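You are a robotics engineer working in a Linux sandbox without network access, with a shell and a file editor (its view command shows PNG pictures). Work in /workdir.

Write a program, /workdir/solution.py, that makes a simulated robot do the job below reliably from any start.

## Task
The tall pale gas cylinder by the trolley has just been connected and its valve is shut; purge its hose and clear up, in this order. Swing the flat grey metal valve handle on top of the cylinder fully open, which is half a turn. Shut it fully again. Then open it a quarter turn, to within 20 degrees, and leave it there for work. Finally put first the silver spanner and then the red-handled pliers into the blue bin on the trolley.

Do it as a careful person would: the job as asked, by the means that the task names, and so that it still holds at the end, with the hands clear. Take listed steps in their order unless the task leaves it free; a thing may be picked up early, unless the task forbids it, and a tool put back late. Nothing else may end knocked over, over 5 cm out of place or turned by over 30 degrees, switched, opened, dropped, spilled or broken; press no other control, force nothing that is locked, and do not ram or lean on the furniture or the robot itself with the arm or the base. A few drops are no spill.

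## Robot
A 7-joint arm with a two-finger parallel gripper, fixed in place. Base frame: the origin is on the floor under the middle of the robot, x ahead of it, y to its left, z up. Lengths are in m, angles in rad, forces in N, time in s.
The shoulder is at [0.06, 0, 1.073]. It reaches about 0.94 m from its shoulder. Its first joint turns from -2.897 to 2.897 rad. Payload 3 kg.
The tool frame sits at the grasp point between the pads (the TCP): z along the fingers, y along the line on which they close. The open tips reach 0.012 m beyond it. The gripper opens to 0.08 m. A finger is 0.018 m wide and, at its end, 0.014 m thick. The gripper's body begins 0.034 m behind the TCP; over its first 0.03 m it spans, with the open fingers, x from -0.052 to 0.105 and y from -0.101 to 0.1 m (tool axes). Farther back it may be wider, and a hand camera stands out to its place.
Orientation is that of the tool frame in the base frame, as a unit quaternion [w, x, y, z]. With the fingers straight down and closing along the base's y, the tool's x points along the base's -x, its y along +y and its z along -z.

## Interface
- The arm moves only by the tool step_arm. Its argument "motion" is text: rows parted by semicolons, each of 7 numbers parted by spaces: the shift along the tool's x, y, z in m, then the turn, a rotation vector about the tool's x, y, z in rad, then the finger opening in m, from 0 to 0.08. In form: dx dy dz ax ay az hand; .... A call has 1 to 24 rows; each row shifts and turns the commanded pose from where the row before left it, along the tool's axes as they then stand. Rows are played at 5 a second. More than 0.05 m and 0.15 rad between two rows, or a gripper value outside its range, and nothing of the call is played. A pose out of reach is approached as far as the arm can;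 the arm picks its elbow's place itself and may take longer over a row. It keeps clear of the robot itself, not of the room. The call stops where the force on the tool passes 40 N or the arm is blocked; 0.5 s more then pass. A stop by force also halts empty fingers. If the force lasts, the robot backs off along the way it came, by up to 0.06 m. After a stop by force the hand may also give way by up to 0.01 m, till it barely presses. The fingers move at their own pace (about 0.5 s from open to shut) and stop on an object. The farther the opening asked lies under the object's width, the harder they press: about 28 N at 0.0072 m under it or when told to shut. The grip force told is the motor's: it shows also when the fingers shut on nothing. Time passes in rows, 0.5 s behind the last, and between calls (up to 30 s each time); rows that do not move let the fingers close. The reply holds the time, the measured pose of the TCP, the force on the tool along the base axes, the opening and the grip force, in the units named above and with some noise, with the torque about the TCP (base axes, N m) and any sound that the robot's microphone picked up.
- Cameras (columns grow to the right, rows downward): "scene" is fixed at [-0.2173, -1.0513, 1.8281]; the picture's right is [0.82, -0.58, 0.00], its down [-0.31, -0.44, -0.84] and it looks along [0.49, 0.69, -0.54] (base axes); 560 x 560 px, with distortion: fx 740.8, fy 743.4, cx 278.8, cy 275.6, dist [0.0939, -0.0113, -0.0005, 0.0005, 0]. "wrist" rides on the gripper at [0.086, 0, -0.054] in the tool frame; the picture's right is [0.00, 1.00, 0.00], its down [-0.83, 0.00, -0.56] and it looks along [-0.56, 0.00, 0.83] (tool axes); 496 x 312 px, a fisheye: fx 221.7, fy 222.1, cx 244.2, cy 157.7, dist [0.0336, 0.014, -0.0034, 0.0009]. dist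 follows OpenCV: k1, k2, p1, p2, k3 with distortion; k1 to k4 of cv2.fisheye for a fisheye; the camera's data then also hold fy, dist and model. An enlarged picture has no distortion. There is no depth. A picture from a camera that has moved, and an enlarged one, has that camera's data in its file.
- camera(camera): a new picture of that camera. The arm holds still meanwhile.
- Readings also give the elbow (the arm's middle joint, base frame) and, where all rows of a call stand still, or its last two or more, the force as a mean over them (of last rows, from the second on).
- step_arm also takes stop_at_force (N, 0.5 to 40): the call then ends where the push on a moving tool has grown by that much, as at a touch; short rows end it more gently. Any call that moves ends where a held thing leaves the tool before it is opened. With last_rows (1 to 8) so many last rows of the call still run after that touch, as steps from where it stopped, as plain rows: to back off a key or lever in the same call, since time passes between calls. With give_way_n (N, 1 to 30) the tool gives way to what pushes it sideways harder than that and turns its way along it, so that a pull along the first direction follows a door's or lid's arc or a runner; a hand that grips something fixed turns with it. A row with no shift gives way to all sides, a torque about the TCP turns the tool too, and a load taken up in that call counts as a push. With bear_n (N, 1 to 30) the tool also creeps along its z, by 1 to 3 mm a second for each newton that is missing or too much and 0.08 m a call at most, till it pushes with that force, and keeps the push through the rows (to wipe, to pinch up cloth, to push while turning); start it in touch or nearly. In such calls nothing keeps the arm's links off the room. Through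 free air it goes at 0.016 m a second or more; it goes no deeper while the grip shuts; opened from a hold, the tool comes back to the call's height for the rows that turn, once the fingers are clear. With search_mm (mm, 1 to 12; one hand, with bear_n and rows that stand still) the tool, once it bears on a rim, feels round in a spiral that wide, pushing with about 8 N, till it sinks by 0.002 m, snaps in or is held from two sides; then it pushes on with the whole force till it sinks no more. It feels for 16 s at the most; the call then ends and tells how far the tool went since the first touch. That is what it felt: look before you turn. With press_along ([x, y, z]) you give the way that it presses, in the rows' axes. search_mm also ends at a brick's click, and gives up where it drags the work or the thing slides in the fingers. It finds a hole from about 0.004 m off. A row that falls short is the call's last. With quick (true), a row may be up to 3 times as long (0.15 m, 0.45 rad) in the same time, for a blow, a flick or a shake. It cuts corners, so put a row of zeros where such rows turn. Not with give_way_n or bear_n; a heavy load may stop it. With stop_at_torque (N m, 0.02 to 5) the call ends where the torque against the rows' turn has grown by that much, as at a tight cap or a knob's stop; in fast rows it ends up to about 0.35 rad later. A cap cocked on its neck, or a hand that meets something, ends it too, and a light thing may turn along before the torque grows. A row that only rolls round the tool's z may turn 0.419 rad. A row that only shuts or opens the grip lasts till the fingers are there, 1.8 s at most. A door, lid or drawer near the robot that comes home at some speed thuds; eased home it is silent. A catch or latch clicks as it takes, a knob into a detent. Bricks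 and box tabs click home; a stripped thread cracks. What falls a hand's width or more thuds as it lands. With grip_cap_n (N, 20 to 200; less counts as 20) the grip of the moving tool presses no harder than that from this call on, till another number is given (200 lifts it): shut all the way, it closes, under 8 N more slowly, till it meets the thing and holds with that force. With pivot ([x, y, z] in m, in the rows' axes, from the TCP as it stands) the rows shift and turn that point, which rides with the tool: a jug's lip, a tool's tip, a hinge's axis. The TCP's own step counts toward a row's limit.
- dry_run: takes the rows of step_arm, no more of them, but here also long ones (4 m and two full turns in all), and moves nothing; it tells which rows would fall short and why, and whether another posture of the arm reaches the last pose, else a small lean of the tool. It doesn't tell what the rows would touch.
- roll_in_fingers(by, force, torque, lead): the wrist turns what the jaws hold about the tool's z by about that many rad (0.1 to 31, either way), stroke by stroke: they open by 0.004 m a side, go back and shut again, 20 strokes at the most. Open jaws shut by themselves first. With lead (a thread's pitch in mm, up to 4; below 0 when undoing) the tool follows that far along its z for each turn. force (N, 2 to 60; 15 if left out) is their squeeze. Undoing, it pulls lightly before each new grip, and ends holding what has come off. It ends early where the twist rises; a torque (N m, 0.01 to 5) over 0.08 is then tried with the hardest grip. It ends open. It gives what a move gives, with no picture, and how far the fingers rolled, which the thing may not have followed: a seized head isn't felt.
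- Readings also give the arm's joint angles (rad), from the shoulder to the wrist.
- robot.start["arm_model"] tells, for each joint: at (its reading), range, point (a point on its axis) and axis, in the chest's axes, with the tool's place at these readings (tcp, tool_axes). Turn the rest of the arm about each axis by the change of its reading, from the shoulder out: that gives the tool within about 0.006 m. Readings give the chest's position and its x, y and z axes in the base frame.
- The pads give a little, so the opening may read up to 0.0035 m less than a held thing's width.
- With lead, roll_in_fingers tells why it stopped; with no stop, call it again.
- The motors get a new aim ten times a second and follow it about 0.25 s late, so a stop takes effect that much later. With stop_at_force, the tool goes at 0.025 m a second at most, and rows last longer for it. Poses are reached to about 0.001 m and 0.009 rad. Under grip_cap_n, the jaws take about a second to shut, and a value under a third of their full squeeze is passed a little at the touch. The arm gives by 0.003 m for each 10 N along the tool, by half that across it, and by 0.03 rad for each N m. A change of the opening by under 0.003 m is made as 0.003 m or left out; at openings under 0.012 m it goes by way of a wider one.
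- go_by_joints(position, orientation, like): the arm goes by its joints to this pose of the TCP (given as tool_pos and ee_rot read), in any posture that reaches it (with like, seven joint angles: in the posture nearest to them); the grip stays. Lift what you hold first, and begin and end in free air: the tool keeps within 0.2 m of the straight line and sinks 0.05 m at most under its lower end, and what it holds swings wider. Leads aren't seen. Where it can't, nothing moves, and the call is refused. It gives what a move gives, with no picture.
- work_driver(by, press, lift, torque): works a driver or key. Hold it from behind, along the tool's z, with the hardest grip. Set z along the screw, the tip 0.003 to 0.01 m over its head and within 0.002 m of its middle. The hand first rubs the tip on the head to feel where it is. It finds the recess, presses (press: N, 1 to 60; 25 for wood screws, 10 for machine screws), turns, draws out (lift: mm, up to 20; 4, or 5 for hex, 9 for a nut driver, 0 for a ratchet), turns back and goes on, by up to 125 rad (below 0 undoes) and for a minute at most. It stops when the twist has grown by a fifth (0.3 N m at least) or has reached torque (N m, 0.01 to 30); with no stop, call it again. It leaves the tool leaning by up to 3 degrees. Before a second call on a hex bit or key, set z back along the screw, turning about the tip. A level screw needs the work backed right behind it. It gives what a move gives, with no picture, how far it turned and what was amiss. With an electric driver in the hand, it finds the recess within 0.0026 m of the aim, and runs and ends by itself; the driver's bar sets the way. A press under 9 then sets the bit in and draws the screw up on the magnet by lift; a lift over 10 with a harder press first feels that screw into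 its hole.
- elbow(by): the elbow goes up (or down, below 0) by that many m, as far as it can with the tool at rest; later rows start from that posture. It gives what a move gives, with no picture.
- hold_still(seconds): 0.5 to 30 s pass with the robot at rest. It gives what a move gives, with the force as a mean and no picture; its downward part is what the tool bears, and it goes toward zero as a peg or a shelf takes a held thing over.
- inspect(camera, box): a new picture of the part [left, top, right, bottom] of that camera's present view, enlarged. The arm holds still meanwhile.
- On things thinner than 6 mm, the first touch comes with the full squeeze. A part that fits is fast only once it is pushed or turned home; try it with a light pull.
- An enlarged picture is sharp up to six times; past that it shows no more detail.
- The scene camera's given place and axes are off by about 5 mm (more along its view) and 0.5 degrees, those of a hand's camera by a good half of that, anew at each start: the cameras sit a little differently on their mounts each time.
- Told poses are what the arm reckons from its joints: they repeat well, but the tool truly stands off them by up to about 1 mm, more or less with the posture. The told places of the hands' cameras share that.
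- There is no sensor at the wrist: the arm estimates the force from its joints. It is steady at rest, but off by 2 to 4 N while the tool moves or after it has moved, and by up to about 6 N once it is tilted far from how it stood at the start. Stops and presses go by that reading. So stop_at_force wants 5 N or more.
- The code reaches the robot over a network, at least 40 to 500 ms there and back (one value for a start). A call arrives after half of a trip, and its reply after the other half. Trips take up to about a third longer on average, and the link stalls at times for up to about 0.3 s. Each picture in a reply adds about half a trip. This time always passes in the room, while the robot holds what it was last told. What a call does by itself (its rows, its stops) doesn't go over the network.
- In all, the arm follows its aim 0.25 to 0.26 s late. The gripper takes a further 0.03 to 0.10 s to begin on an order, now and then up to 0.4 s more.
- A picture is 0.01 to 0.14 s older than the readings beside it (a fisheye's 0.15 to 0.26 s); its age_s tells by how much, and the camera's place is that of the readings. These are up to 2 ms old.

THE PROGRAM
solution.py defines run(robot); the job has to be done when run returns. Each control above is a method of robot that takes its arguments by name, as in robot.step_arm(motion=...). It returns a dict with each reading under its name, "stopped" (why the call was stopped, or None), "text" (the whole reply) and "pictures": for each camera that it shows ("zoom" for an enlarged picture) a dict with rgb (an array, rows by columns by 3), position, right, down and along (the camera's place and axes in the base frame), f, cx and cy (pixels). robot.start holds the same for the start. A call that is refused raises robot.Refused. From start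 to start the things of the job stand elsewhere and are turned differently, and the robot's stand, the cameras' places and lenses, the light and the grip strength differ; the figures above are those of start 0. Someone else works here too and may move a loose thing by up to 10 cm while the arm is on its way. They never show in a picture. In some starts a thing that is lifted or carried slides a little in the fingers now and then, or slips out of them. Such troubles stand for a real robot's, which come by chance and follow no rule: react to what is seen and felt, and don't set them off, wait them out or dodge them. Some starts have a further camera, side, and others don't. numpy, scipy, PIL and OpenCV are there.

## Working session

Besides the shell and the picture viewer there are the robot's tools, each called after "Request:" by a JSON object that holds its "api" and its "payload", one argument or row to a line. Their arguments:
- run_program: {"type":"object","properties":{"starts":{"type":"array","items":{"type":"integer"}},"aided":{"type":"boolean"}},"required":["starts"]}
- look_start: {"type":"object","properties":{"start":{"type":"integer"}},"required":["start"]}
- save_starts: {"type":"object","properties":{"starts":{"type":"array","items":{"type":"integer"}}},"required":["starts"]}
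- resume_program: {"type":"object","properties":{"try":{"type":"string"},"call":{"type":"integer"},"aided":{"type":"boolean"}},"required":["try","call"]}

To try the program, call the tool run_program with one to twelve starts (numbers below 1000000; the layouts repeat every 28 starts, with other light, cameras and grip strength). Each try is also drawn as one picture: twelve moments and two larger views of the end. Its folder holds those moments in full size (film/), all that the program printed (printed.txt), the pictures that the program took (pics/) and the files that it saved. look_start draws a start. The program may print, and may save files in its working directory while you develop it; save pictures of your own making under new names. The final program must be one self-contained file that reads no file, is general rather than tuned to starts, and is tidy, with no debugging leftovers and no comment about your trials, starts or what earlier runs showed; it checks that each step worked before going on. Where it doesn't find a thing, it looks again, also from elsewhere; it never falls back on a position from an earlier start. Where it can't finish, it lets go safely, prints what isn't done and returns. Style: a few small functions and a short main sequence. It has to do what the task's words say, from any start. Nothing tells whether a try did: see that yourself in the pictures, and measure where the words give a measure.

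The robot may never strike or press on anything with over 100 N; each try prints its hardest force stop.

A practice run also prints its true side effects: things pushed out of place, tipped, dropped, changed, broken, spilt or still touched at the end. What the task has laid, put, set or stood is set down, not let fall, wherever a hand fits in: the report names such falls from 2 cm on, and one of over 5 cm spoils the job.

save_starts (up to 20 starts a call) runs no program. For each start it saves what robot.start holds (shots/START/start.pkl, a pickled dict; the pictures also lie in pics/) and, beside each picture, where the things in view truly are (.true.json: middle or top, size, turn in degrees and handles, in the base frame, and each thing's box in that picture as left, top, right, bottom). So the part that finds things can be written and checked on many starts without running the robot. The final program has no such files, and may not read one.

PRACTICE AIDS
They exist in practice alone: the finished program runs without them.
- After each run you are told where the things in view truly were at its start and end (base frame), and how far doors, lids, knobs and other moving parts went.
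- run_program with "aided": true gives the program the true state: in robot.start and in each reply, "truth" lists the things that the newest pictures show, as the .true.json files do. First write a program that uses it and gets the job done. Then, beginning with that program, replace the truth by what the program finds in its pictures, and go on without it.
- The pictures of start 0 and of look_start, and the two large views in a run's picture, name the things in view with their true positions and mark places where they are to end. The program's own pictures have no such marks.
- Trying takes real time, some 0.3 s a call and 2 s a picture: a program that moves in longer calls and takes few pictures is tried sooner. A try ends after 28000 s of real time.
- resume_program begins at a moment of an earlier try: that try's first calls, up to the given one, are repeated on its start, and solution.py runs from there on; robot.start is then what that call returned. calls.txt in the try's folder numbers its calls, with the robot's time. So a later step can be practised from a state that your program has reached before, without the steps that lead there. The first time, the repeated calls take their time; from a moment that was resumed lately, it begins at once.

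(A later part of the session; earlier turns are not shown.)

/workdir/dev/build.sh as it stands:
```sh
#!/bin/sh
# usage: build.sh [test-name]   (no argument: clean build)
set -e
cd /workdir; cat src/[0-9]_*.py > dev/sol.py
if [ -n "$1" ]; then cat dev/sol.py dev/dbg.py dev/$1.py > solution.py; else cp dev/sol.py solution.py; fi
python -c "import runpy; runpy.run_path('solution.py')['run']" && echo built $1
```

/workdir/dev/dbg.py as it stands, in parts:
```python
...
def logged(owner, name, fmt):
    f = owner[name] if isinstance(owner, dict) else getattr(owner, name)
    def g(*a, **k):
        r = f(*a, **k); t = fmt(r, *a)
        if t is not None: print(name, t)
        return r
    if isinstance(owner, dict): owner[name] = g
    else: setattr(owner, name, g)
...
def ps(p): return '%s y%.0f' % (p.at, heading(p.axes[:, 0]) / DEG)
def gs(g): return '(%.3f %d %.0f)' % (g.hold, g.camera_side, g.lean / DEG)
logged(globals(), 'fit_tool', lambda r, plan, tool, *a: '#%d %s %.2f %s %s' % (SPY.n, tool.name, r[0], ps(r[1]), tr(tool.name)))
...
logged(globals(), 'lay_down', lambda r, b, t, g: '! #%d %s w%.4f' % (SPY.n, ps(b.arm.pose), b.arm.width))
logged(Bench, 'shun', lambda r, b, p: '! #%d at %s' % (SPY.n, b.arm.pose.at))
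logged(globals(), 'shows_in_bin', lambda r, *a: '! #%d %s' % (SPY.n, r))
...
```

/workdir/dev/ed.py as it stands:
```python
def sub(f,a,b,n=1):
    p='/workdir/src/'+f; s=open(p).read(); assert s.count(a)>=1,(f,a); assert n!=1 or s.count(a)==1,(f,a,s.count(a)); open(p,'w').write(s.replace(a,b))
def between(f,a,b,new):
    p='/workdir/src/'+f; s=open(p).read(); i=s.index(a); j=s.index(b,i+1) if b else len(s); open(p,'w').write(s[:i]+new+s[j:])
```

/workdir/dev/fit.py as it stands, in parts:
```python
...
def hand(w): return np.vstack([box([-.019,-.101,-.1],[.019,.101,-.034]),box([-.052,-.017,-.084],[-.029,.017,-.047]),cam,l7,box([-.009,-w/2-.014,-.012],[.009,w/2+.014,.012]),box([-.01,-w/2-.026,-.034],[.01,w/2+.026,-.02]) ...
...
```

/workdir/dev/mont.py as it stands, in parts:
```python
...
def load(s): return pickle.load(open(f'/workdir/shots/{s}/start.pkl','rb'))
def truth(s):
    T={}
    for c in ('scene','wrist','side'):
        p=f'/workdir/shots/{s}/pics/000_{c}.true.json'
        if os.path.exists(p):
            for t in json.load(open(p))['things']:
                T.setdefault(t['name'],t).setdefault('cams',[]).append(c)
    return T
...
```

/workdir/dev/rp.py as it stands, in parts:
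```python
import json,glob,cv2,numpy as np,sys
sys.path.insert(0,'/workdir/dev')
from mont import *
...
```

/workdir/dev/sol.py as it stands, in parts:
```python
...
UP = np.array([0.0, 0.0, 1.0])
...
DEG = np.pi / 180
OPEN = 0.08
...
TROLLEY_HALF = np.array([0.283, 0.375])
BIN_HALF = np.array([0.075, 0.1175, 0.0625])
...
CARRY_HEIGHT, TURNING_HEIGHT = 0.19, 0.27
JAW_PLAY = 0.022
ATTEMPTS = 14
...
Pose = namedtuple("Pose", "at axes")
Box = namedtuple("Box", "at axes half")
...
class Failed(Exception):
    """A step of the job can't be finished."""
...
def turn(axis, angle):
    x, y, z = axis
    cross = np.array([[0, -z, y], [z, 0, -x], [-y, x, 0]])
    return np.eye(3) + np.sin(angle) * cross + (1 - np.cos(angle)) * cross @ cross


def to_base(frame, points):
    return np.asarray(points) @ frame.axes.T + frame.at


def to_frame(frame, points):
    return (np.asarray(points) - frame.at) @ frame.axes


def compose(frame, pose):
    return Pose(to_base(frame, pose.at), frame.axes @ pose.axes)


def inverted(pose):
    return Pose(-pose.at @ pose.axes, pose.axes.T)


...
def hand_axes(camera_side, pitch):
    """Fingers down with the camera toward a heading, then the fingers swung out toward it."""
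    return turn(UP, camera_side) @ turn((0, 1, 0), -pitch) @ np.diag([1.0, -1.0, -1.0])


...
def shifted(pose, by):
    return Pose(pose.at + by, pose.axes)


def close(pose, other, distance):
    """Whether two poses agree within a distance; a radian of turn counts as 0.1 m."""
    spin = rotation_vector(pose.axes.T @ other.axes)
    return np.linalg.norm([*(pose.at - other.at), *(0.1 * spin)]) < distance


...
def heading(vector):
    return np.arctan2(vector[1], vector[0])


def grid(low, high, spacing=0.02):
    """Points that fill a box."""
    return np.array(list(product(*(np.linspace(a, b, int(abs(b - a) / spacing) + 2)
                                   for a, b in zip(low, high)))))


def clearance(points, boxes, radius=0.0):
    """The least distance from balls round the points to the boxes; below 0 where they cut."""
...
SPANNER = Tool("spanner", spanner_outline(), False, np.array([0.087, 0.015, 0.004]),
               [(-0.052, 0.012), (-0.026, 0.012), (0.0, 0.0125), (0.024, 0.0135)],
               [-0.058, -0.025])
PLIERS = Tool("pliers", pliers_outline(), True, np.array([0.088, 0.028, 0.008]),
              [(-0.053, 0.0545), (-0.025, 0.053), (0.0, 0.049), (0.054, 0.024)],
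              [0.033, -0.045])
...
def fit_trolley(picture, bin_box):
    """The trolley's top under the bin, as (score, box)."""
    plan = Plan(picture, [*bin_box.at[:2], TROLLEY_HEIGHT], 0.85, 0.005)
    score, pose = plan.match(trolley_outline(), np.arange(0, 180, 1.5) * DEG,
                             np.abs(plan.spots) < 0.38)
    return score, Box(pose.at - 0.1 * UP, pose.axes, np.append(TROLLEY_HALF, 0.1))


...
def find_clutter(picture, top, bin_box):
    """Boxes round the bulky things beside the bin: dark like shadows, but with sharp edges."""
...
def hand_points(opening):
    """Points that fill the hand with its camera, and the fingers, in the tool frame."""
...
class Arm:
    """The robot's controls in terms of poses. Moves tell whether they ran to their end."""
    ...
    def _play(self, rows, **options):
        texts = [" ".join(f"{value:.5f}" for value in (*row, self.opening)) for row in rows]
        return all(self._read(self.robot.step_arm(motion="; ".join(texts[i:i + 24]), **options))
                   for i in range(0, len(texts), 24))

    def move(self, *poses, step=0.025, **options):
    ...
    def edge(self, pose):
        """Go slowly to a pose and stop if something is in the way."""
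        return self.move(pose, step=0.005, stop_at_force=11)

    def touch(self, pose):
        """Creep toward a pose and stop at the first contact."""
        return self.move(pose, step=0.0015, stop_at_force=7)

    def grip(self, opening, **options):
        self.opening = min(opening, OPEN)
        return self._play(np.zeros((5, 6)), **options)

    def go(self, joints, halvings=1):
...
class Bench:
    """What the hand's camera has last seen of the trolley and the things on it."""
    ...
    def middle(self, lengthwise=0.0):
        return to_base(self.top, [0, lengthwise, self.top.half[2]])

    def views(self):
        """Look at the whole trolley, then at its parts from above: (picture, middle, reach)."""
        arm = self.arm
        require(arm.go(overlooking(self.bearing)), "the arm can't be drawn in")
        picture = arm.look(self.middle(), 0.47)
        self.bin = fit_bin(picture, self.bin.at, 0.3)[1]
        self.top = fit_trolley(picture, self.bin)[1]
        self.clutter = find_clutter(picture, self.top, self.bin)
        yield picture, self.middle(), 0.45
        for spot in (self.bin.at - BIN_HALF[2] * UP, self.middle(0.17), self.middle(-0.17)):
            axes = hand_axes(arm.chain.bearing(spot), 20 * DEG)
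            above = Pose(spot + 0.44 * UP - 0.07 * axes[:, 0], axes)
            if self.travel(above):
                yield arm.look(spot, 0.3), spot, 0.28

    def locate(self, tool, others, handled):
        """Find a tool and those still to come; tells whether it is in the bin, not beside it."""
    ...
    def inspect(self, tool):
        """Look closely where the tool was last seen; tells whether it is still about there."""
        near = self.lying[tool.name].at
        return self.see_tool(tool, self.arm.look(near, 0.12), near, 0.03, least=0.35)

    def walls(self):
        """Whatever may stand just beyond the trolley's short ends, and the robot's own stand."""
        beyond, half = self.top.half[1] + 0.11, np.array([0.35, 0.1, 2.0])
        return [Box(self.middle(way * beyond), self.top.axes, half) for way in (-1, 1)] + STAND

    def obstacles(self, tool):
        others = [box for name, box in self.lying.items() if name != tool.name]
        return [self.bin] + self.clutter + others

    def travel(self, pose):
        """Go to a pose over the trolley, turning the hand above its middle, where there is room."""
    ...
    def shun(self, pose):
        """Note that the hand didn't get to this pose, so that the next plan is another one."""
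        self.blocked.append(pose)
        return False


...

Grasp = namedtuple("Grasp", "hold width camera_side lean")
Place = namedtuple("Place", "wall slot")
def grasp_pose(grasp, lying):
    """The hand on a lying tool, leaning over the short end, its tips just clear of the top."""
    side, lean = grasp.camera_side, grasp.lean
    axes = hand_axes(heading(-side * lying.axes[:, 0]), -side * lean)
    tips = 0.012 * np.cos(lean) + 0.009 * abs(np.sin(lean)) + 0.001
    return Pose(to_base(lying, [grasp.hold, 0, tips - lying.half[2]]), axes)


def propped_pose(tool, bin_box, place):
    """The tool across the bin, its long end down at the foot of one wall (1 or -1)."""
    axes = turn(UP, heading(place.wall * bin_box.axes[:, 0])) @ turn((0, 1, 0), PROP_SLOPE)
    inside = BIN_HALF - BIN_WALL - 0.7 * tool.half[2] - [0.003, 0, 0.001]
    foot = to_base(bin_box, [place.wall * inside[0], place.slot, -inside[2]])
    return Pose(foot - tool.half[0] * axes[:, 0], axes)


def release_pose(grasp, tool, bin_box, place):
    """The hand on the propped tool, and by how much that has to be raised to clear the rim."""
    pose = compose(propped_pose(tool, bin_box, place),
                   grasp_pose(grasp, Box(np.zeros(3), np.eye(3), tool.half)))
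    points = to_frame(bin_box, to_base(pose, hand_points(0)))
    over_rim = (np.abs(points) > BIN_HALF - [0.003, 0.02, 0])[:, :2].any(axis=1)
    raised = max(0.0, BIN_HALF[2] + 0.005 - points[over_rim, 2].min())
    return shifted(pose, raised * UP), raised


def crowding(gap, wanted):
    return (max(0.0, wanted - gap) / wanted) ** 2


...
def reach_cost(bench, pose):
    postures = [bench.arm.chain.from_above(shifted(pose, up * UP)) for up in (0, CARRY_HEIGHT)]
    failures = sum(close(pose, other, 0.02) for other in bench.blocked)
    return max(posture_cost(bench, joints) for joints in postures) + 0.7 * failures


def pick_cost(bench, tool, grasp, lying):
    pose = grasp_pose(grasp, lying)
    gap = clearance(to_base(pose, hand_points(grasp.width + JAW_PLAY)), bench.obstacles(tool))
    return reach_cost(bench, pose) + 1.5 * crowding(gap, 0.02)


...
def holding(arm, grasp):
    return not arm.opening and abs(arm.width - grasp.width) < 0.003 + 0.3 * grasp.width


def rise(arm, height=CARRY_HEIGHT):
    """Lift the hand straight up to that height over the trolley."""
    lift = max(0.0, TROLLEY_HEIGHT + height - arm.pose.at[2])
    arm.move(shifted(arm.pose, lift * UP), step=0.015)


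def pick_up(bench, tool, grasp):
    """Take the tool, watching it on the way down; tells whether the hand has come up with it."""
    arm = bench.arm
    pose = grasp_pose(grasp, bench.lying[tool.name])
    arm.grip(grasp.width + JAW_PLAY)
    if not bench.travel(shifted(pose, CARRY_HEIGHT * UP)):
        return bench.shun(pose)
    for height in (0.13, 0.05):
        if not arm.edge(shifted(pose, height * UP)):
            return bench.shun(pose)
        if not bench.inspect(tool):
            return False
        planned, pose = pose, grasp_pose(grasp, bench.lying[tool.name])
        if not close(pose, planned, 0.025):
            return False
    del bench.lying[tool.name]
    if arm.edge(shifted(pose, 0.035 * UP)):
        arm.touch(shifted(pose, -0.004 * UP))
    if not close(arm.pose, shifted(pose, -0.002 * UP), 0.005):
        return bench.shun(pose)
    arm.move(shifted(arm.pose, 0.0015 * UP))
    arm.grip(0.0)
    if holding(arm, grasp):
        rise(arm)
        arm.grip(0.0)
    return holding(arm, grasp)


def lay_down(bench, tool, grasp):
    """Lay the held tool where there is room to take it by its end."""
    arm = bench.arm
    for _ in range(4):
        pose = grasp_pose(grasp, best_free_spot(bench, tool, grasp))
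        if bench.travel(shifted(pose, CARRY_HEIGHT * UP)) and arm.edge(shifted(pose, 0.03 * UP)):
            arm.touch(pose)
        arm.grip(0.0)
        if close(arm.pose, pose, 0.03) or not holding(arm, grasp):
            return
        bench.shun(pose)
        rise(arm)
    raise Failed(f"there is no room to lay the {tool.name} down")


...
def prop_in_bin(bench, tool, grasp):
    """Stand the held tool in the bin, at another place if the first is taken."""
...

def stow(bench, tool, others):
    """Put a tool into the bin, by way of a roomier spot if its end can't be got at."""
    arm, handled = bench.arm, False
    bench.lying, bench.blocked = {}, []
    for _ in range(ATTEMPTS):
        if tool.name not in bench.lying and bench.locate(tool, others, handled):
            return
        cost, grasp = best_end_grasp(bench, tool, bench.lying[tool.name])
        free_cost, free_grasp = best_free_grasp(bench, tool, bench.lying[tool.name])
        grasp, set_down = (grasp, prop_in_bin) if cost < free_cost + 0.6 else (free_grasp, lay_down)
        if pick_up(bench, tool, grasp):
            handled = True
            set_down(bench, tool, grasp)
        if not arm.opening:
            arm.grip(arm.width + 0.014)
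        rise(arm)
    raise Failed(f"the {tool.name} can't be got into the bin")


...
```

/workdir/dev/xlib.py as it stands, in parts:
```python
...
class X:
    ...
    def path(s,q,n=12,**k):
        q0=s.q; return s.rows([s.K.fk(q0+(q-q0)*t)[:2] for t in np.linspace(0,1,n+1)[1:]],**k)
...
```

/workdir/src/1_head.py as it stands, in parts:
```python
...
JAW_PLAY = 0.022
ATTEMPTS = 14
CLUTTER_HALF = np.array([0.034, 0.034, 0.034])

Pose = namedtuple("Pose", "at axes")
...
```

```bash
cd /workdir && cp -r src dev/src_bak2 && cat > /tmp/e1.py <<'E'
import sys; sys.path.insert(0,'/workdir/dev')
from ed import *
sub('3_arm.py','''    def grip(self, opening, **options):
        self.opening = min(opening, OPEN)
        return self._play(np.zeros((5, 6)), **options)
''','''    def ease_off(self):
        """Lift the hand by hairs until it has only just left what it rests on."""
        level = self.pose.at[2]
        for _ in range(8):
            self.move(shifted(self.pose, 0.0006 * UP))
            if self.pose.at[2] > level + 0.0003:
                return

    def grip(self, opening, **options):
        """Set the fingers, again if a jolt halts them."""
        self.opening = min(opening, OPEN)
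        return any(self._play(np.zeros((5, 6)), **options) for _ in range(3))
''')
between('5_bench.py','Grasp = namedtuple','def propped_pose','''# A grasp is the hand's pose in the lying tool's frame and what the fingers span there.
Grasp = namedtuple("Grasp", "hand width opening")
Place = namedtuple("Place", "wall slot")


def pinch(tool, hold, camera_side, lean):
    """The fingers round the tool, leaning over its short end, their tips just clear of the top."""
    along, width = hold
    axes = hand_axes(heading([-camera_side, 0]), -camera_side * lean)
    tips = 0.012 * np.cos(lean) + 0.009 * abs(np.sin(lean)) + 0.001
    return Grasp(Pose(np.array([along, 0, tips - tool.half[2]]), axes), width, width + JAW_PLAY)


def press(tool, hold, edge, camera_side, pitch):
    """The tips of the nearly shut fingers on one edge (1 or -1) of the tool."""
    along, width = hold
    axes = hand_axes(camera_side, pitch)
    spot = np.array([along, edge * (width / 2 - 0.006), tool.half[2]])
    return Grasp(Pose(spot - axes @ [-0.009 * np.sign(pitch), 0, 0.012], axes), 0.0, 0.002)


''')
sub('5_bench.py','''    pose = compose(propped_pose(tool, bin_box, place),
                   grasp_pose(grasp, Box(np.zeros(3), np.eye(3), tool.half)))
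''','''    pose = compose(propped_pose(tool, bin_box, place), grasp.hand)
''')
sub('5_bench.py','''def crowding(gap, wanted):''','''def cheapest(options, cost):
    """The option that costs least, as (cost, option)."""
    return min(((cost(option), option) for option in options), key=lambda pair: pair[0])


def crowding(gap, wanted):''')
between('5_bench.py','def pick_cost',None,'''def grasp_cost(bench, tool, grasp, lying):
    pose = compose(lying, grasp.hand)
    gap = clearance(to_base(pose, hand_points(grasp.opening)), bench.obstacles(tool))
    return reach_cost(bench, pose) + 1.5 * crowding(gap, 0.02 if grasp.width else 0.01)


def room(bench, tool, lying):
    """How far a lying tool is from the other things and from the trolley's edges."""
    points = to_base(lying, grid(-tool.half, tool.half))
    return min(bench.inboard(points), clearance(points, bench.obstacles(tool)))


def best_place(bench, tool, grasp):
    """Where in the bin to stand the tool's foot."""
    def cost(place):
        pose, raised = release_pose(grasp, tool, bench.bin, place)
        return reach_cost(bench, pose) + 30 * raised + 0.6 * tool.slots.index(place.slot)
    return cheapest([Place(wall, slot) for wall in (-1, 1) for slot in tool.slots], cost)


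def best_end_grasp(bench, tool, lying):
    """The grasp by which the tool is best picked up and propped in the bin."""
    def cost(grasp):
        camera_over_tool = grasp.hand.axes[0, 0] > 0
        return (grasp_cost(bench, tool, grasp, lying) + best_place(bench, tool, grasp)[0]
                + 0.1 * camera_over_tool)
    stances = (1, 12), (1, 0), (1, 20), (-1, 22), (-1, 32)
    return cheapest([pinch(tool, tool.holds[0], side, lean * DEG) for side, lean in stances], cost)


def handiest(bench, tool, lying, grasps):
    """The grasp with the most room; of equals, the most upright one nearest the tool's middle."""
    return cheapest(grasps, lambda grasp: grasp_cost(bench, tool, grasp, lying)
                    + abs(grasp.hand.at[0]) + 0.1 * abs(grasp.hand.axes[2, 0]))


def best_free_grasp(bench, tool, lying):
    stances = product(tool.holds, (1, -1), np.array([0, 10, -10, 20, -20]) * DEG)
    return handiest(bench, tool, lying, [pinch(tool, *stance) for stance in stances])


def best_press(bench, tool, lying):
    """Where to bear on a tool so as to slide it; not where it overhangs the trolley."""
    holds = sorted(tool.holds, key=lambda hold: -bench.inboard(to_base(lying, [[hold[0], 0, 0]])))
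    holds[1:] = [hold for hold in holds[1:] if bench.inboard(to_base(lying, [[hold[0], 0, 0]])) > 0.03]
    stances = product(holds, (1, -1), np.arange(4) * np.pi / 2, np.array([0, 25, -25]) * DEG)
    return handiest(bench, tool, lying, [press(tool, *stance) for stance in stances])


def best_slide(bench, tool, grasp, lying):
    """The shift along the top that takes a tool into the open without pushing anything."""
    def cost(shift):
        way = [lying._replace(at=lying.at + part * shift) for part in (0.25, 0.5, 0.75, 1)]
        return (sum(crowding(room(bench, tool, box), 0.01) for box in way)
                + sum(grasp_cost(bench, tool, grasp, box) for box in way[1::2])
                + 2 * crowding(room(bench, tool, way[-1]), 0.11))
    return cheapest([length * turn(UP, angle * DEG)[:, 0]
                     for length in (0.05, 0.09, 0.14) for angle in range(0, 360, 20)], cost)[1]


def best_free_spot(bench, tool, grasp):
    """Where to lay a tool down so that it can be taken by its end."""
    reach = np.append(TROLLEY_HALF - 0.11, 0)
    spots = to_base(bench.top, grid(-reach, reach, 0.05)[::2] + (bench.top.half + tool.half) * UP)
    things = bench.obstacles(tool) + bench.walls()
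    roomy = sorted(spots, key=lambda spot: -clearance([spot], things))[:6]

    def cost(box):
        return (crowding(room(bench, tool, box), 0.03) + grasp_cost(bench, tool, grasp, box)
                + best_end_grasp(bench, tool, box)[0])
    return cheapest([Box(spot, turn(UP, angle * DEG), tool.half)
                     for spot in roomy for angle in range(0, 360, 45)], cost)[1]
''')
sub('5_bench.py','''    def views(self):''','''    def inboard(self, points):
        """How far the outermost of the points is inside the trolley's edges."""
        return (TROLLEY_HALF - np.abs(to_frame(self.top, points)[..., :2])).min()

    def views(self):''')
between('6_tools.py','def pick_up','def lay_down','''def reach_down(bench, tool, grasp, tolerance):
    """Bring the fingers onto the tool, watching it on the way; tells whether they are there."""
    arm = bench.arm
    pose = compose(bench.lying[tool.name], grasp.hand)
    arm.grip(grasp.opening)
    if not bench.travel(shifted(pose, CARRY_HEIGHT * UP)):
        return bench.shun(pose)
    for height in (0.13, 0.05):
        if not arm.edge(shifted(pose, height * UP)):
            return bench.shun(pose)
        if not bench.inspect(tool):
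            return False
        planned, pose = pose, compose(bench.lying[tool.name], grasp.hand)
        if not close(pose, planned, 0.025):
            return False
    del bench.lying[tool.name]
    if arm.edge(shifted(pose, 0.035 * UP)):
        arm.touch(shifted(pose, -0.004 * UP))
    return close(arm.pose, shifted(pose, -0.002 * UP), tolerance) or bench.shun(pose)


def slide_free(bench, tool, grasp):
    """Draw a tool that the fingers can't get round into the open, with their tips on it."""
    arm = bench.arm
    if reach_down(bench, tool, grasp, tolerance=0.025):
        lying = Box(*compose(arm.pose, inverted(grasp.hand)), tool.half)
        bench.shun(arm.pose)
        arm.move(shifted(arm.pose, best_slide(bench, tool, grasp, lying)), step=0.006,
                 bear_n=8, press_along=(-UP @ arm.pose.axes).tolist())


def pick_up(bench, tool, grasp):
    """Take the tool; tells whether the hand has come up with it."""
    arm = bench.arm
    if reach_down(bench, tool, grasp, tolerance=0.005):
        arm.ease_off()
        arm.grip(0.0)
    if holding(arm, grasp):
        rise(arm)
        arm.grip(0.0)
    return holding(arm, grasp)


''')
sub('6_tools.py','pose = grasp_pose(grasp, best_free_spot(bench, tool, grasp))','pose = compose(best_free_spot(bench, tool, grasp), grasp.hand)')
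between('6_tools.py','def stow',None,'''def advance(bench, tool):
    """Take a tool to the bin or, if its end can't be got at, to a roomier spot."""
    lying = bench.lying[tool.name]
    end_cost, end_grasp = best_end_grasp(bench, tool, lying)
    free_cost, free_grasp = best_free_grasp(bench, tool, lying)
    press_cost, fingertips = best_press(bench, tool, lying)
    if press_cost + 1.1 < min(end_cost, free_cost + 0.6):
        slide_free(bench, tool, fingertips)
    elif free_cost + 0.6 < end_cost:
        if pick_up(bench, tool, free_grasp):
            lay_down(bench, tool, free_grasp)
    elif pick_up(bench, tool, end_grasp):
        prop_in_bin(bench, tool, end_grasp)


def stow(bench, tool, others):
    """Work at a tool until it is seen in the bin."""
    arm = bench.arm
    bench.lying, bench.blocked = {}, []
    for attempt in range(ATTEMPTS):
        if tool.name not in bench.lying and bench.locate(tool, others, handled=attempt > 0):
            return
        advance(bench, tool)
        if not arm.opening:
            arm.grip(arm.width + 0.014)
        rise(arm)
    raise Failed(f"the {tool.name} can't be got into the bin")
''')
E
python /tmp/e1.py && python - <<'E'
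p='/workdir/dev/dbg.py'; s=open(p).read()
s=s.replace("def gs(g): return '(%.3f %d %.0f)' % (g.hold, g.camera_side, g.lean / DEG)","def gs(g): return '(%.3f %.0f %.0f)' % (g.hand.at[0], heading(g.hand.axes[:, 0]) / DEG, np.arcsin(g.hand.axes[2, 0]) / DEG)")
s=s.replace("logged(Bench, 'shun'","logged(globals(), 'slide_free', lambda r, b, t, g: '! #%d %s %s' % (SPY.n, t.name, gs(g)))\nlogged(Bench, 'shun'")
open(p,'w').write(s)
E
dev/build.sh t4; cat > dev/p2.py <<'E'
from rp import *
from cam import room as room_
import sol,time; from sol import *
np.set_printoptions(precision=2,suppress=True,linewidth=200)
class R: pass
def gs(g): return '(%.3f %.0f %.0f)' % (g.hand.at[0], heading(g.hand.axes[:, 0]) / DEG, np.arcsin(g.hand.axes[2, 0]) / DEG)
def mk(s):
    r=R(); r.start=load(s); a=Arm(r); T=truth(s); B=Bench.__new__(Bench); B.arm=a; B.blocked=[]
    def bx(n,half):
        A=turn(UP,T[n]['yaw']*DEG); c=np.array(T[n]['centre'])+(n=='pliers')*.01*A[:,1]; c[2]=.849+half[2]; return Box(c,A,half)
    B.bin=bx('parts bin',BIN_HALF); p=r.start['pictures']['wrist']; B.top=fit_trolley(p,B.bin)[1]; B.clutter=find_clutter(p,B.top,B.bin)
    B.lying={t.name:bx(t.name,t.half) for t in (SPANNER,PLIERS)}
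    return B
def gap(B,t,g,ly): return clearance(to_base(compose(ly,g.hand),hand_points(g.opening)),B.obstacles(t))
def simulate(B,t):
    out=[]
    for i in range(6):
        ly=B.lying[t.name]; c,g=best_end_grasp(B,t,ly)
        if c<.6: out.append('END %.2f %s'%(c,gs(g))); break
        c2,g2=best_free_grasp(B,t,ly); c3,g3=best_press(B,t,ly)
        if c3+1.1<min(c,c2+.6):
            sh=best_slide(B,t,g3,ly); B.lying[t.name]=ly._replace(at=ly.at+sh)
            out.append('SLIDE %.2f/%.2f/%.2f %s gap %.3f room %s'%(c,c2,c3,gs(g3),gap(B,t,g3,ly),np.array([1000*room(B,t,ly._replace(at=ly.at+f*sh)) for f in (0,.25,.5,.75,1)]).astype(int)))
        elif c2+.6<c:
            B.lying[t.name]=best_free_spot(B,t,g2); out.append('LAY %.2f/%.2f %s gap %.3f'%(c,c2,gs(g2),gap(B,t,g2,ly)))
        else: out.append('END %.2f %s gap %.3f'%(c,gs(g),gap(B,t,g,ly))); break
    return out
if __name__=='__main__':
  rng=np.random.default_rng(int(sys.argv[1]))
  for s in range(28):
    B=mk(s)
    for t in (SPANNER,PLIERS):
        if int(sys.argv[1]):
            while 1:
                b=Box(to_base(B.top,[*(rng.uniform(-1,1,2)*(TROLLEY_HALF-.02)),.1+t.half[2]]),turn(UP,rng.uniform(0,6.3)),t.half)
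                P=to_base(b,grid(-t.half,t.half,.005))
                if clearance(P,B.obstacles(t)+B.walls())>0.001 and room(B,t,b)<.04: break
            B.lying[t.name]=b
        t0=time.time(); print(s,t.name[:2],' > '.join(simulate(B,t)),'%.0fs'%(time.time()-t0),flush=True)
        del B.lying[t.name]
E
cd dev; (python p2.py 0 > /tmp/p0.txt 2>&1 &); timeout 560 python p2.py 1 > /tmp/p1.txt 2>&1; cat /tmp/p0.txt; echo; cat /tmp/p1.txt
```

```text
built t4
0 sp END 0.42 (-0.052 180 0) 0s
0 pl END 0.06 (-0.053 180 -12) 0s
1 sp END 0.00 (-0.052 180 -20) 0s
1 pl END 0.48 (-0.053 180 -12) 0s
2 sp LAY 5.41/0.00 (0.000 180 0) gap 0.025 > END 0.00 (-0.052 180 -20) 6s
2 pl END 0.29 (-0.053 180 0) 0s
3 sp LAY inf/0.00 (0.000 180 0) gap 0.025 > END 0.00 (-0.052 180 -20) 6s
3 pl LAY 1.52/0.10 (0.054 0 -20) gap 0.096 > END 0.01 (-0.053 180 -12) 7s
4 sp LAY inf/0.34 (0.024 180 0) gap 0.011 > END 0.02 (-0.052 180 -12) 5s
4 pl END 0.12 (-0.053 180 -12) 0s
5 sp END 0.10 (-0.052 0 32) 0s
5 pl LAY inf/0.00 (0.000 0 0) gap 0.031 > END 0.00 (-0.053 180 -12) 6s
6 sp END 0.05 (-0.052 180 -12) 0s
6 pl LAY inf/0.00 (0.000 180 0) gap 0.121 > END 0.00 (-0.053 180 -12) 7s
7 sp END 0.33 (-0.052 0 32) 0s
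7 pl LAY 2.70/0.00 (0.000 180 0) gap 0.036 > END 0.00 (-0.053 180 -12) 5s
8 sp SLIDE 5.06/1.30/0.14 (-0.052 -90 -25) gap 0.021 room [-9 14 39 63 88] > END 0.00 (-0.052 180 -20) 1s
8 pl END 0.28 (-0.053 180 -20) 0s
9 sp END 0.00 (-0.052 180 -20) 0s
9 pl END 0.30 (-0.053 180 -12) 0s
10 sp END 0.15 (-0.052 180 -12) 0s
10 pl END 0.46 (-0.053 180 -12) 0s
11 sp END 0.10 (-0.052 0 32) 0s
11 pl END 0.06 (-0.053 180 -20) 0s
12 sp LAY inf/0.02 (0.000 0 -10) gap 0.020 > END 0.00 (-0.052 180 -20) 5s
12 pl END 0.02 (-0.053 180 -12) 0s
13 sp LAY inf/0.04 (-0.026 0 -10) gap 0.020 > END 0.00 (-0.052 180 -20) 6s
13 pl LAY inf/0.00 (0.000 0 0) gap 0.127 > END 0.00 (-0.053 180 -12) 6s
14 sp LAY inf/0.39 (0.024 180 20) gap 0.018 > END 0.00 (-0.052 180 -20) 6s
14 pl END 0.07 (-0.053 180 -12) 0s
15 sp END 0.18 (-0.052 180 -12) 0s
15 pl LAY inf/0.59 (-0.025 0 0) gap 0.212 > END 0.00 (-0.053 180 -12) 6s
16 sp END 0.43 (-0.052 180 -12) 0s
16 pl END 0.60 (-0.053 180 0) 0s
17 sp END 0.28 (-0.052 180 -12) 0s
17 pl END 0.10 (-0.053 0 32) 0s
18 sp SLIDE 2.43/2.47/0.09 (0.000 -90 -25) gap 0.008 room [12 18 26 31 39] > END 0.02 (-0.052 180 -12) 1s
18 pl END 0.06 (-0.053 180 -12) 0s
19 sp END 0.22 (-0.052 0 32) 0s
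19 pl END 0.04 (-0.053 180 -12) 0s
20 sp END 0.05 (-0.052 180 -12) 0s
20 pl END 0.02 (-0.053 180 -12) 0s
21 sp SLIDE 2.33/0.63/0.03 (-0.026 -90 0) gap 0.042 room [21 53 53 55 60] > LAY 5.98/0.00 (0.000 180 0) gap 0.029 > END 0.00 (-0.052 180 -20) 6s
21 pl END 0.00 (-0.053 180 -12) 0s
22 sp LAY inf/0.00 (0.000 0 0) gap 0.032 > END 0.00 (-0.052 180 -20) 6s
22 pl LAY inf/0.00 (0.000 0 0) gap 0.050 > END 0.00 (-0.053 180 -12) 5s
23 sp END 0.03 (-0.052 180 -12) 0s
23 pl LAY inf/0.34 (-0.025 0 10) gap 0.120 > END 0.08 (-0.053 180 -12) 6s
24 sp END 0.02 (-0.052 180 -12) 0s
24 pl SLIDE inf/1.10/0.00 (0.000 90 0) gap 0.010 room [22 34 45 56 68] > END 0.43 (-0.053 180 -12) 1s
25 sp END 0.02 (-0.052 180 -12) 0s
25 pl END 0.00 (-0.053 180 -12) 0s
26 sp LAY inf/0.00 (0.000 0 0) gap 0.020 > END 0.00 (-0.052 180 -20) 6s
26 pl END 0.00 (-0.053 180 -12) 0s
27 sp LAY 1.46/0.00 (0.000 180 0) gap 0.026 > END 0.02 (-0.052 180 -12) 5s
27 pl LAY inf/0.00 (0.000 180 0) gap 0.146 > END 0.00 (-0.053 180 -12) 5s

0 sp LAY inf/0.09 (-0.052 0 -20) gap 0.038 > END 0.23 (-0.052 180 -12) 6s
0 pl END 0.18 (-0.053 0 32) 0s
1 sp LAY inf/0.19 (0.024 0 0) gap 0.023 > END 0.00 (-0.052 180 -20) 6s
1 pl LAY inf/0.02 (0.000 180 10) gap 0.102 > END 0.00 (-0.053 180 -12) 6s
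2 sp END 0.10 (-0.052 0 32) 0s
2 pl END 0.25 (-0.053 180 0) 0s
3 sp END 0.10 (-0.052 0 32) 0s
3 pl END 0.14 (-0.053 0 32) 0s
4 sp SLIDE inf/inf/0.32 (0.024 -90 25) gap 0.049 room [15 22 30 38 45] > LAY inf/0.00 (0.000 180 0) gap 0.021 > END 0.02 (-0.052 180 -12) 8s
4 pl SLIDE inf/1.21/0.21 (-0.053 90 -25) gap 0.115 room [-33   1  35  69 104] > END 0.38 (-0.053 0 22) 2s
5 sp LAY inf/0.24 (0.024 0 -20) gap 0.104 > END 0.00 (-0.052 180 -20) 7s
5 pl END 0.15 (-0.053 180 -20) 0s
6 sp SLIDE 11.93/11.96/0.72 (-0.052 90 0) gap 0.013 room [ 1 18 36 54 72] > END 0.86 (-0.052 180 -12) gap 0.005 2s
6 pl LAY 3.00/0.00 (0.000 180 0) gap 0.029 > END 0.00 (-0.053 180 -12) 7s
7 sp END 0.11 (-0.052 180 -12) 0s
7 pl END 0.15 (-0.053 0 32) 0s
8 sp SLIDE 18.18/15.90/0.04 (-0.000 90 -25) gap 0.016 room [34 47 52 58 79] > END 0.02 (-0.052 180 -12) 1s
8 pl END 0.32 (-0.053 180 -12) 0s
9 sp END inf (-0.052 180 -12) gap 0.205 1s
9 pl END 0.10 (-0.053 0 32) 0s
10 sp END 0.42 (-0.052 180 -12) 0s
10 pl LAY 0.82/0.11 (0.054 180 20) gap 0.060 > END 0.06 (-0.053 180 -20) 5s
11 sp SLIDE 15.39/19.04/5.44 (-0.052 -90 0) gap -0.009 room [14 26 38 50 46] > SLIDE 2.84/2.53/0.05 (-0.052 -90 0) gap 0.018 room [46 37 40 45 42] > END 0.11 (-0.052 0 32) 4s
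11 pl END inf (-0.053 180 -12) gap 0.069 1s
12 sp LAY 1.75/0.04 (0.024 180 0) gap 0.024 > END 0.00 (-0.052 180 -20) 5s
12 pl END 0.00 (-0.053 180 -20) 0s
13 sp LAY inf/0.37 (0.000 180 20) gap 0.011 > END 0.00 (-0.052 180 -20) 8s
13 pl END 0.10 (-0.053 0 32) 0s
14 sp END 0.61 (-0.052 180 0) gap 0.041 1s
14 pl END 0.35 (-0.053 180 -12) 0s
15 sp LAY 1.29/0.00 (0.000 180 0) gap 0.030 > END 0.10 (-0.052 180 -12) 5s
15 pl LAY inf/0.00 (0.000 180 0) gap 0.060 > END 0.00 (-0.053 180 -12) 6s
16 sp SLIDE inf/inf/0.12 (0.024 -90 -25) gap 0.164 room [  0  28  57  81 101] > END 0.43 (-0.052 180 -12) 1s
16 pl LAY 9.94/0.16 (0.054 180 20) gap 0.016 > END 0.09 (-0.053 180 -12) 7s
17 sp SLIDE 1.46/2.51/0.11 (0.024 90 -25) gap 0.008 room [ 3 20 40 61 79] > END 0.02 (-0.052 180 -12) 1s
17 pl END 0.10 (-0.053 0 32) 0s
18 sp SLIDE inf/inf/0.26 (-0.052 90 -25) gap 0.008 room [-3  5 15 22 18] > SLIDE inf/inf/0.01 (0.000 90 0) gap 0.023 room [18 15 12 13  8] > END 0.48 (-0.052 180 -12) 2s
18 pl END 0.00 (-0.053 180 -20) 0s
19 sp END 0.24 (-0.052 0 32) 0s
19 pl SLIDE inf/inf/10.14 (-0.050 180 -25) gap -0.015 room [ 5  2  7 12 16] > SLIDE inf/inf/0.07 (-0.025 90 -25) gap 0.016 room [16 18 22 40 43] > END 0.52 (-0.053 180 -20) 4s
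20 sp END 0.00 (-0.052 180 -20) 0s
20 pl END 0.29 (-0.053 0 32) 0s
21 sp END 0.24 (-0.052 180 -12) 0s
21 pl END inf (-0.053 180 -12) gap -0.037 2s
22 sp LAY 5.59/0.02 (0.000 0 10) gap 0.036 > END 0.00 (-0.052 180 -20) 5s
22 pl END 0.15 (-0.053 0 32) 0s
23 sp SLIDE inf/inf/0.12 (-0.052 -90 0) gap 0.025 room [ 4 16 28 28 24] > SLIDE inf/inf/0.00 (0.000 -90 0) gap 0.018 room [24 25 26 27 28] > SLIDE inf/inf/0.02 (0.000 -90 0) gap 0.022 room [28 27 26 25 24] > SLIDE inf/inf/0.00 (0.000 -90 0) gap 0.018 room [24 25 26 27 28] > SLIDE inf/inf/0.02 (0.000 -90 0) gap 0.022 room [28 27 26 25 24] > SLIDE inf/inf/0.00 (0.000 -90 0) gap 0.018 room [24 25 26 27 28] 5s
23 pl SLIDE inf/inf/0.50 (0.054 90 -25) gap 0.140 room [-47 -14  19  46  55] > END 0.49 (-0.053 180 0) 1s
24 sp SLIDE 19.08/4.66/0.07 (-0.000 90 -25) gap 0.013 room [27 37 49 58 69] > SLIDE 3.11/3.11/0.02 (0.000 90 0) gap 0.036 room [69 64 60 55 51] > SLIDE 5.63/5.28/0.00 (0.000 90 0) gap 0.021 room [51 58 67 74 73] > END 1.00 (-0.052 180 0) gap 0.007 3s
24 pl LAY inf/0.13 (0.000 180 20) gap 0.023 > END 0.01 (-0.053 180 -12) 5s
25 sp END 0.15 (-0.052 0 32) 0s
25 pl END 0.00 (-0.053 180 -12) 0s
26 sp END inf (-0.052 180 -12) gap 0.202 2s
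26 pl LAY 6.31/0.00 (0.000 0 0) gap 0.020 > END 0.00 (-0.053 180 -12) 6s
27 sp END 0.48 (-0.052 180 0) 0s
27 pl END 0.01 (-0.053 180 -12) 0s
```

```bash
cd /workdir && cat > /tmp/e2.py <<'E'
import sys; sys.path.insert(0,'/workdir/dev')
from ed import *
between('5_bench.py','def best_press','def best_free_spot','''def best_press(bench, tool, lying):
    """Where to bear on a tool so as to slide it; not where it overhangs the trolley."""
    inboard = {hold: bench.inboard(to_base(lying, [hold[0], 0, 0])) for hold in tool.holds}
    holds = [hold for hold in tool.holds if inboard[hold] >= min(0.03, max(inboard.values()))]
    stances = product(holds, (1, -1), np.arange(4) * np.pi / 2, np.array([0, 25, -25]) * DEG)
    return handiest(bench, tool, lying, [press(tool, *stance) for stance in stances])


def best_slide(bench, tool, grasp, lying):
    """Where to slide a tool so that it can be picked up, pushing nothing on the way."""
    def way_cost(end):
        way = [lying._replace(at=at) for at in np.linspace(lying.at, end.at, 5)[1:]]
        return (sum(crowding(room(bench, tool, box), 0.01) for box in way)
                + sum(grasp_cost(bench, tool, grasp, box) for box in way[1::2])
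                + crowding(room(bench, tool, end), 0.11))

    def whole_cost(end):
        return way_cost(end) + min(best_end_grasp(bench, tool, end)[0],
                                   best_free_grasp(bench, tool, end)[0] + REGRASP_COST, 5.0)
    ends = [lying._replace(at=lying.at + length * turn(UP, angle * DEG)[:, 0])
            for length in (0.06, 0.11, 0.17) for angle in range(0, 360, 20)]
    return cheapest(sorted(ends, key=way_cost)[:12], whole_cost)[1]


''')
sub('1_head.py','ATTEMPTS = 14\n','ATTEMPTS = 14\nREGRASP_COST, SLIDE_COST = 0.6, 1.1\n')
sub('6_tools.py','press_cost + 1.1 < min(end_cost, free_cost + 0.6)','press_cost + SLIDE_COST < min(end_cost, free_cost + REGRASP_COST)')
sub('6_tools.py','elif free_cost + 0.6 < end_cost','elif free_cost + REGRASP_COST < end_cost')
sub('6_tools.py','''        arm.move(shifted(arm.pose, best_slide(bench, tool, grasp, lying)), step=0.006,''','''        arm.move(compose(best_slide(bench, tool, grasp, lying), grasp.hand), step=0.006,''')
E
python /tmp/e2.py; sed -i 's/sh=best_slide(B,t,g3,ly);/sh=best_slide(B,t,g3,ly).at-ly.at;/' dev/p2.py; dev/build.sh t3
```

```text
built t3
```

Request:
{"api": "run_program", "payload": {
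  "starts": [8,18,21,24],
  "aided": true
}}

```text
start 8: the program ran to its end; ended at 259 s after 115 calls; force stops 0; side effects: none; picture: runs/025_start8/film.png
truly, at the start (base frame, m): gas cylinder valve middle [0.632, -0.42, 1.391], turned to 0.0 degrees (shut 0.0, open 180.0); spanner middle [0.704, 0.257, 0.853], turned -29.0 degrees; parts bin middle [0.412, 0.64, 0.911], turned -109.0 degrees; pliers middle [0.313, 0.344, 0.857], turned 101.0 degrees
truly, at the end (base frame, m): gas cylinder valve middle [0.632, -0.42, 1.391], turned to 0.0 degrees (shut 0.0, open 180.0); spanner middle [0.358, 0.66, 0.909], turned -108.0 degrees; parts bin middle [0.412, 0.64, 0.911], turned -109.0 degrees; pliers middle [0.436, 0.634, 0.909], turned -107.0 degrees
truly, parts that move: gas cylinder valve turns from 0 (shut) to 180 (open) degrees: 0 at the start, 0 to 0 on the way, 0 at the end
shun ! #22 at [0.662 0.289 0.871]; slide_free ! #24 spanner (-0.052 -90 -25); shows_in_bin ! #30 False; pick_up ! #53 spanner (-0.052 180 -20) True w0.0120; lower_into_bin ! #64 (1, -0.058) True z0.960 w0.0120; shows_in_bin ! #72 True; pick_up ! #96 pliers (-0.053 180 -20) True w0.0546; lower_into_bin ! #107 (1, 0.033) True z0.961 w0.0546; shows_in_bin ! #115 True

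start 18: the program ran to its end; ended at 226 s after 120 calls; force stops 0; side effects: none; picture: runs/025_start18/film.png
truly, at the start (base frame, m): gas cylinder valve middle [0.703, -0.42, 1.391], turned to 0.0 degrees (shut 0.0, open 180.0); spanner middle [0.591, 0.187, 0.853], turned -52.0 degrees; parts bin middle [0.285, 0.383, 0.911], turned -155.0 degrees; pliers middle [0.474, 0.115, 0.857], turned -39.0 degrees
truly, at the end (base frame, m): gas cylinder valve middle [0.703, -0.42, 1.391], turned to 0.0 degrees (shut 0.0, open 180.0); spanner middle [0.257, 0.44, 0.909], turned 25.0 degrees; parts bin middle [0.284, 0.382, 0.911], turned -155.0 degrees; pliers middle [0.299, 0.345, 0.909], turned 25.0 degrees
truly, parts that move: gas cylinder valve turns from 0 (shut) to 180 (open) degrees: 0 at the start, 0 to 0 on the way, 0 at the end
shun ! #22 at [0.595 0.192 0.87 ]; slide_free ! #23 spanner (0.000 -90 -25); shows_in_bin ! #29 False; pick_up ! #55 spanner (-0.052 180 -12) True w0.0120; lower_into_bin ! #66 (-1, -0.058) True z0.961 w0.0120; shows_in_bin ! #74 True; pick_up ! #101 pliers (-0.053 180 -12) True w0.0544; lower_into_bin ! #112 (-1, 0.033) True z0.961 w0.0544; shows_in_bin ! #120 True

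start 21: the program ran to its end; ended at 357 s after 180 calls; force stops 0; side effects: none; picture: runs/025_start21/film.png
truly, at the start (base frame, m): gas cylinder valve middle [0.668, -0.456, 1.391], turned to 0.0 degrees (shut 0.0, open 180.0); spanner middle [0.693, 0.219, 0.853], turned -42.0 degrees; parts bin middle [0.571, 0.503, 0.911], turned -27.0 degrees; pliers middle [0.519, 0.129, 0.857], turned -53.0 degrees
truly, at the end (base frame, m): gas cylinder valve middle [0.668, -0.456, 1.391], turned to 0.0 degrees (shut 0.0, open 180.0); spanner middle [0.542, 0.444, 0.909], turned 153.0 degrees; parts bin middle [0.571, 0.503, 0.911], turned -26.0 degrees; pliers middle [0.591, 0.539, 0.91], turned 152.0 degrees
truly, parts that move: gas cylinder valve turns from 0 (shut) to 180 (open) degrees: 0 at the start, 0 to 0 on the way, 0 at the end
pick_up ! #31 spanner (0.024 180 0) True w0.0137; lay_down ! #39 [0.312 0.524 0.863] y-135 w0.0137; shows_in_bin ! #47 False; pick_up ! #70 spanner (-0.052 180 -20) True w0.0118; lower_into_bin ! #81 (-1, -0.058) True z0.960 w0.0118; shows_in_bin ! #89 True; stop! 111 stopped in row 7: the held thing left the tool; the commanded pose is  [0.5008, 0.174, 0.9606] [-0.6, -0.6, -0.3]; pick_up ! #113 pliers (-0.053 180 -12) False w0.0000; shows_in_bin ! #121 False; pick_up ! #133 pliers (-0.053 180 -12) False w0.0760; pick_up ! #141 pliers (-0.053 180 -12) False w0.0760; pick_up ! #161 pliers (-0.053 180 -12) True w0.0548; lower_into_bin ! #172 (-1, 0.033) True z0.960 w0.0548; shows_in_bin ! #180 True

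start 24: the program ran to its end; ended at 306 s after 146 calls; force stops 0; side effects: none; picture: runs/025_start24/film.png
truly, at the start (base frame, m): gas cylinder valve middle [0.15, -0.844, 1.391], turned to 0.0 degrees (shut 0.0, open 180.0); spanner middle [0.493, -0.187, 0.853], turned 47.0 degrees; parts bin middle [0.48, 0.041, 0.911], turned 123.0 degrees; pliers middle [0.464, -0.363, 0.857], turned 4.0 degrees
truly, at the end (base frame, m): gas cylinder valve middle [0.15, -0.844, 1.391], turned to 0.0 degrees (shut 0.0, open 180.0); spanner middle [0.528, 0.074, 0.909], turned -57.0 degrees; parts bin middle [0.48, 0.041, 0.911], turned 123.0 degrees; pliers middle [0.441, 0.019, 0.91], turned -56.0 degrees
truly, parts that move: gas cylinder valve turns from 0 (shut) to 180 (open) degrees: 0 at the start, 0 to 0 on the way, 0 at the end
pick_up ! #30 spanner (-0.052 180 -12) True w0.0117; lower_into_bin ! #41 (-1, -0.058) True z0.960 w0.0117; shows_in_bin ! #49 True; shun ! #67 at [ 0.442 -0.338  0.876]; slide_free ! #68 pliers (-0.025 90 0); shows_in_bin ! #74 False; stop! 93 stopped in row 8: the held thing left the tool; the commanded pose is  [0.3795, -0.3289, 0.9719] [0.2, -0.5, 0.5]; pick_up ! #95 pliers (-0.053 180 -12) False w0.0000; shows_in_bin ! #103 False; pick_up ! #127 pliers (-0.053 180 -12) True w0.0543; lower_into_bin ! #138 (-1, 0.033) True z0.964 w0.0543; shows_in_bin ! #146 True
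```

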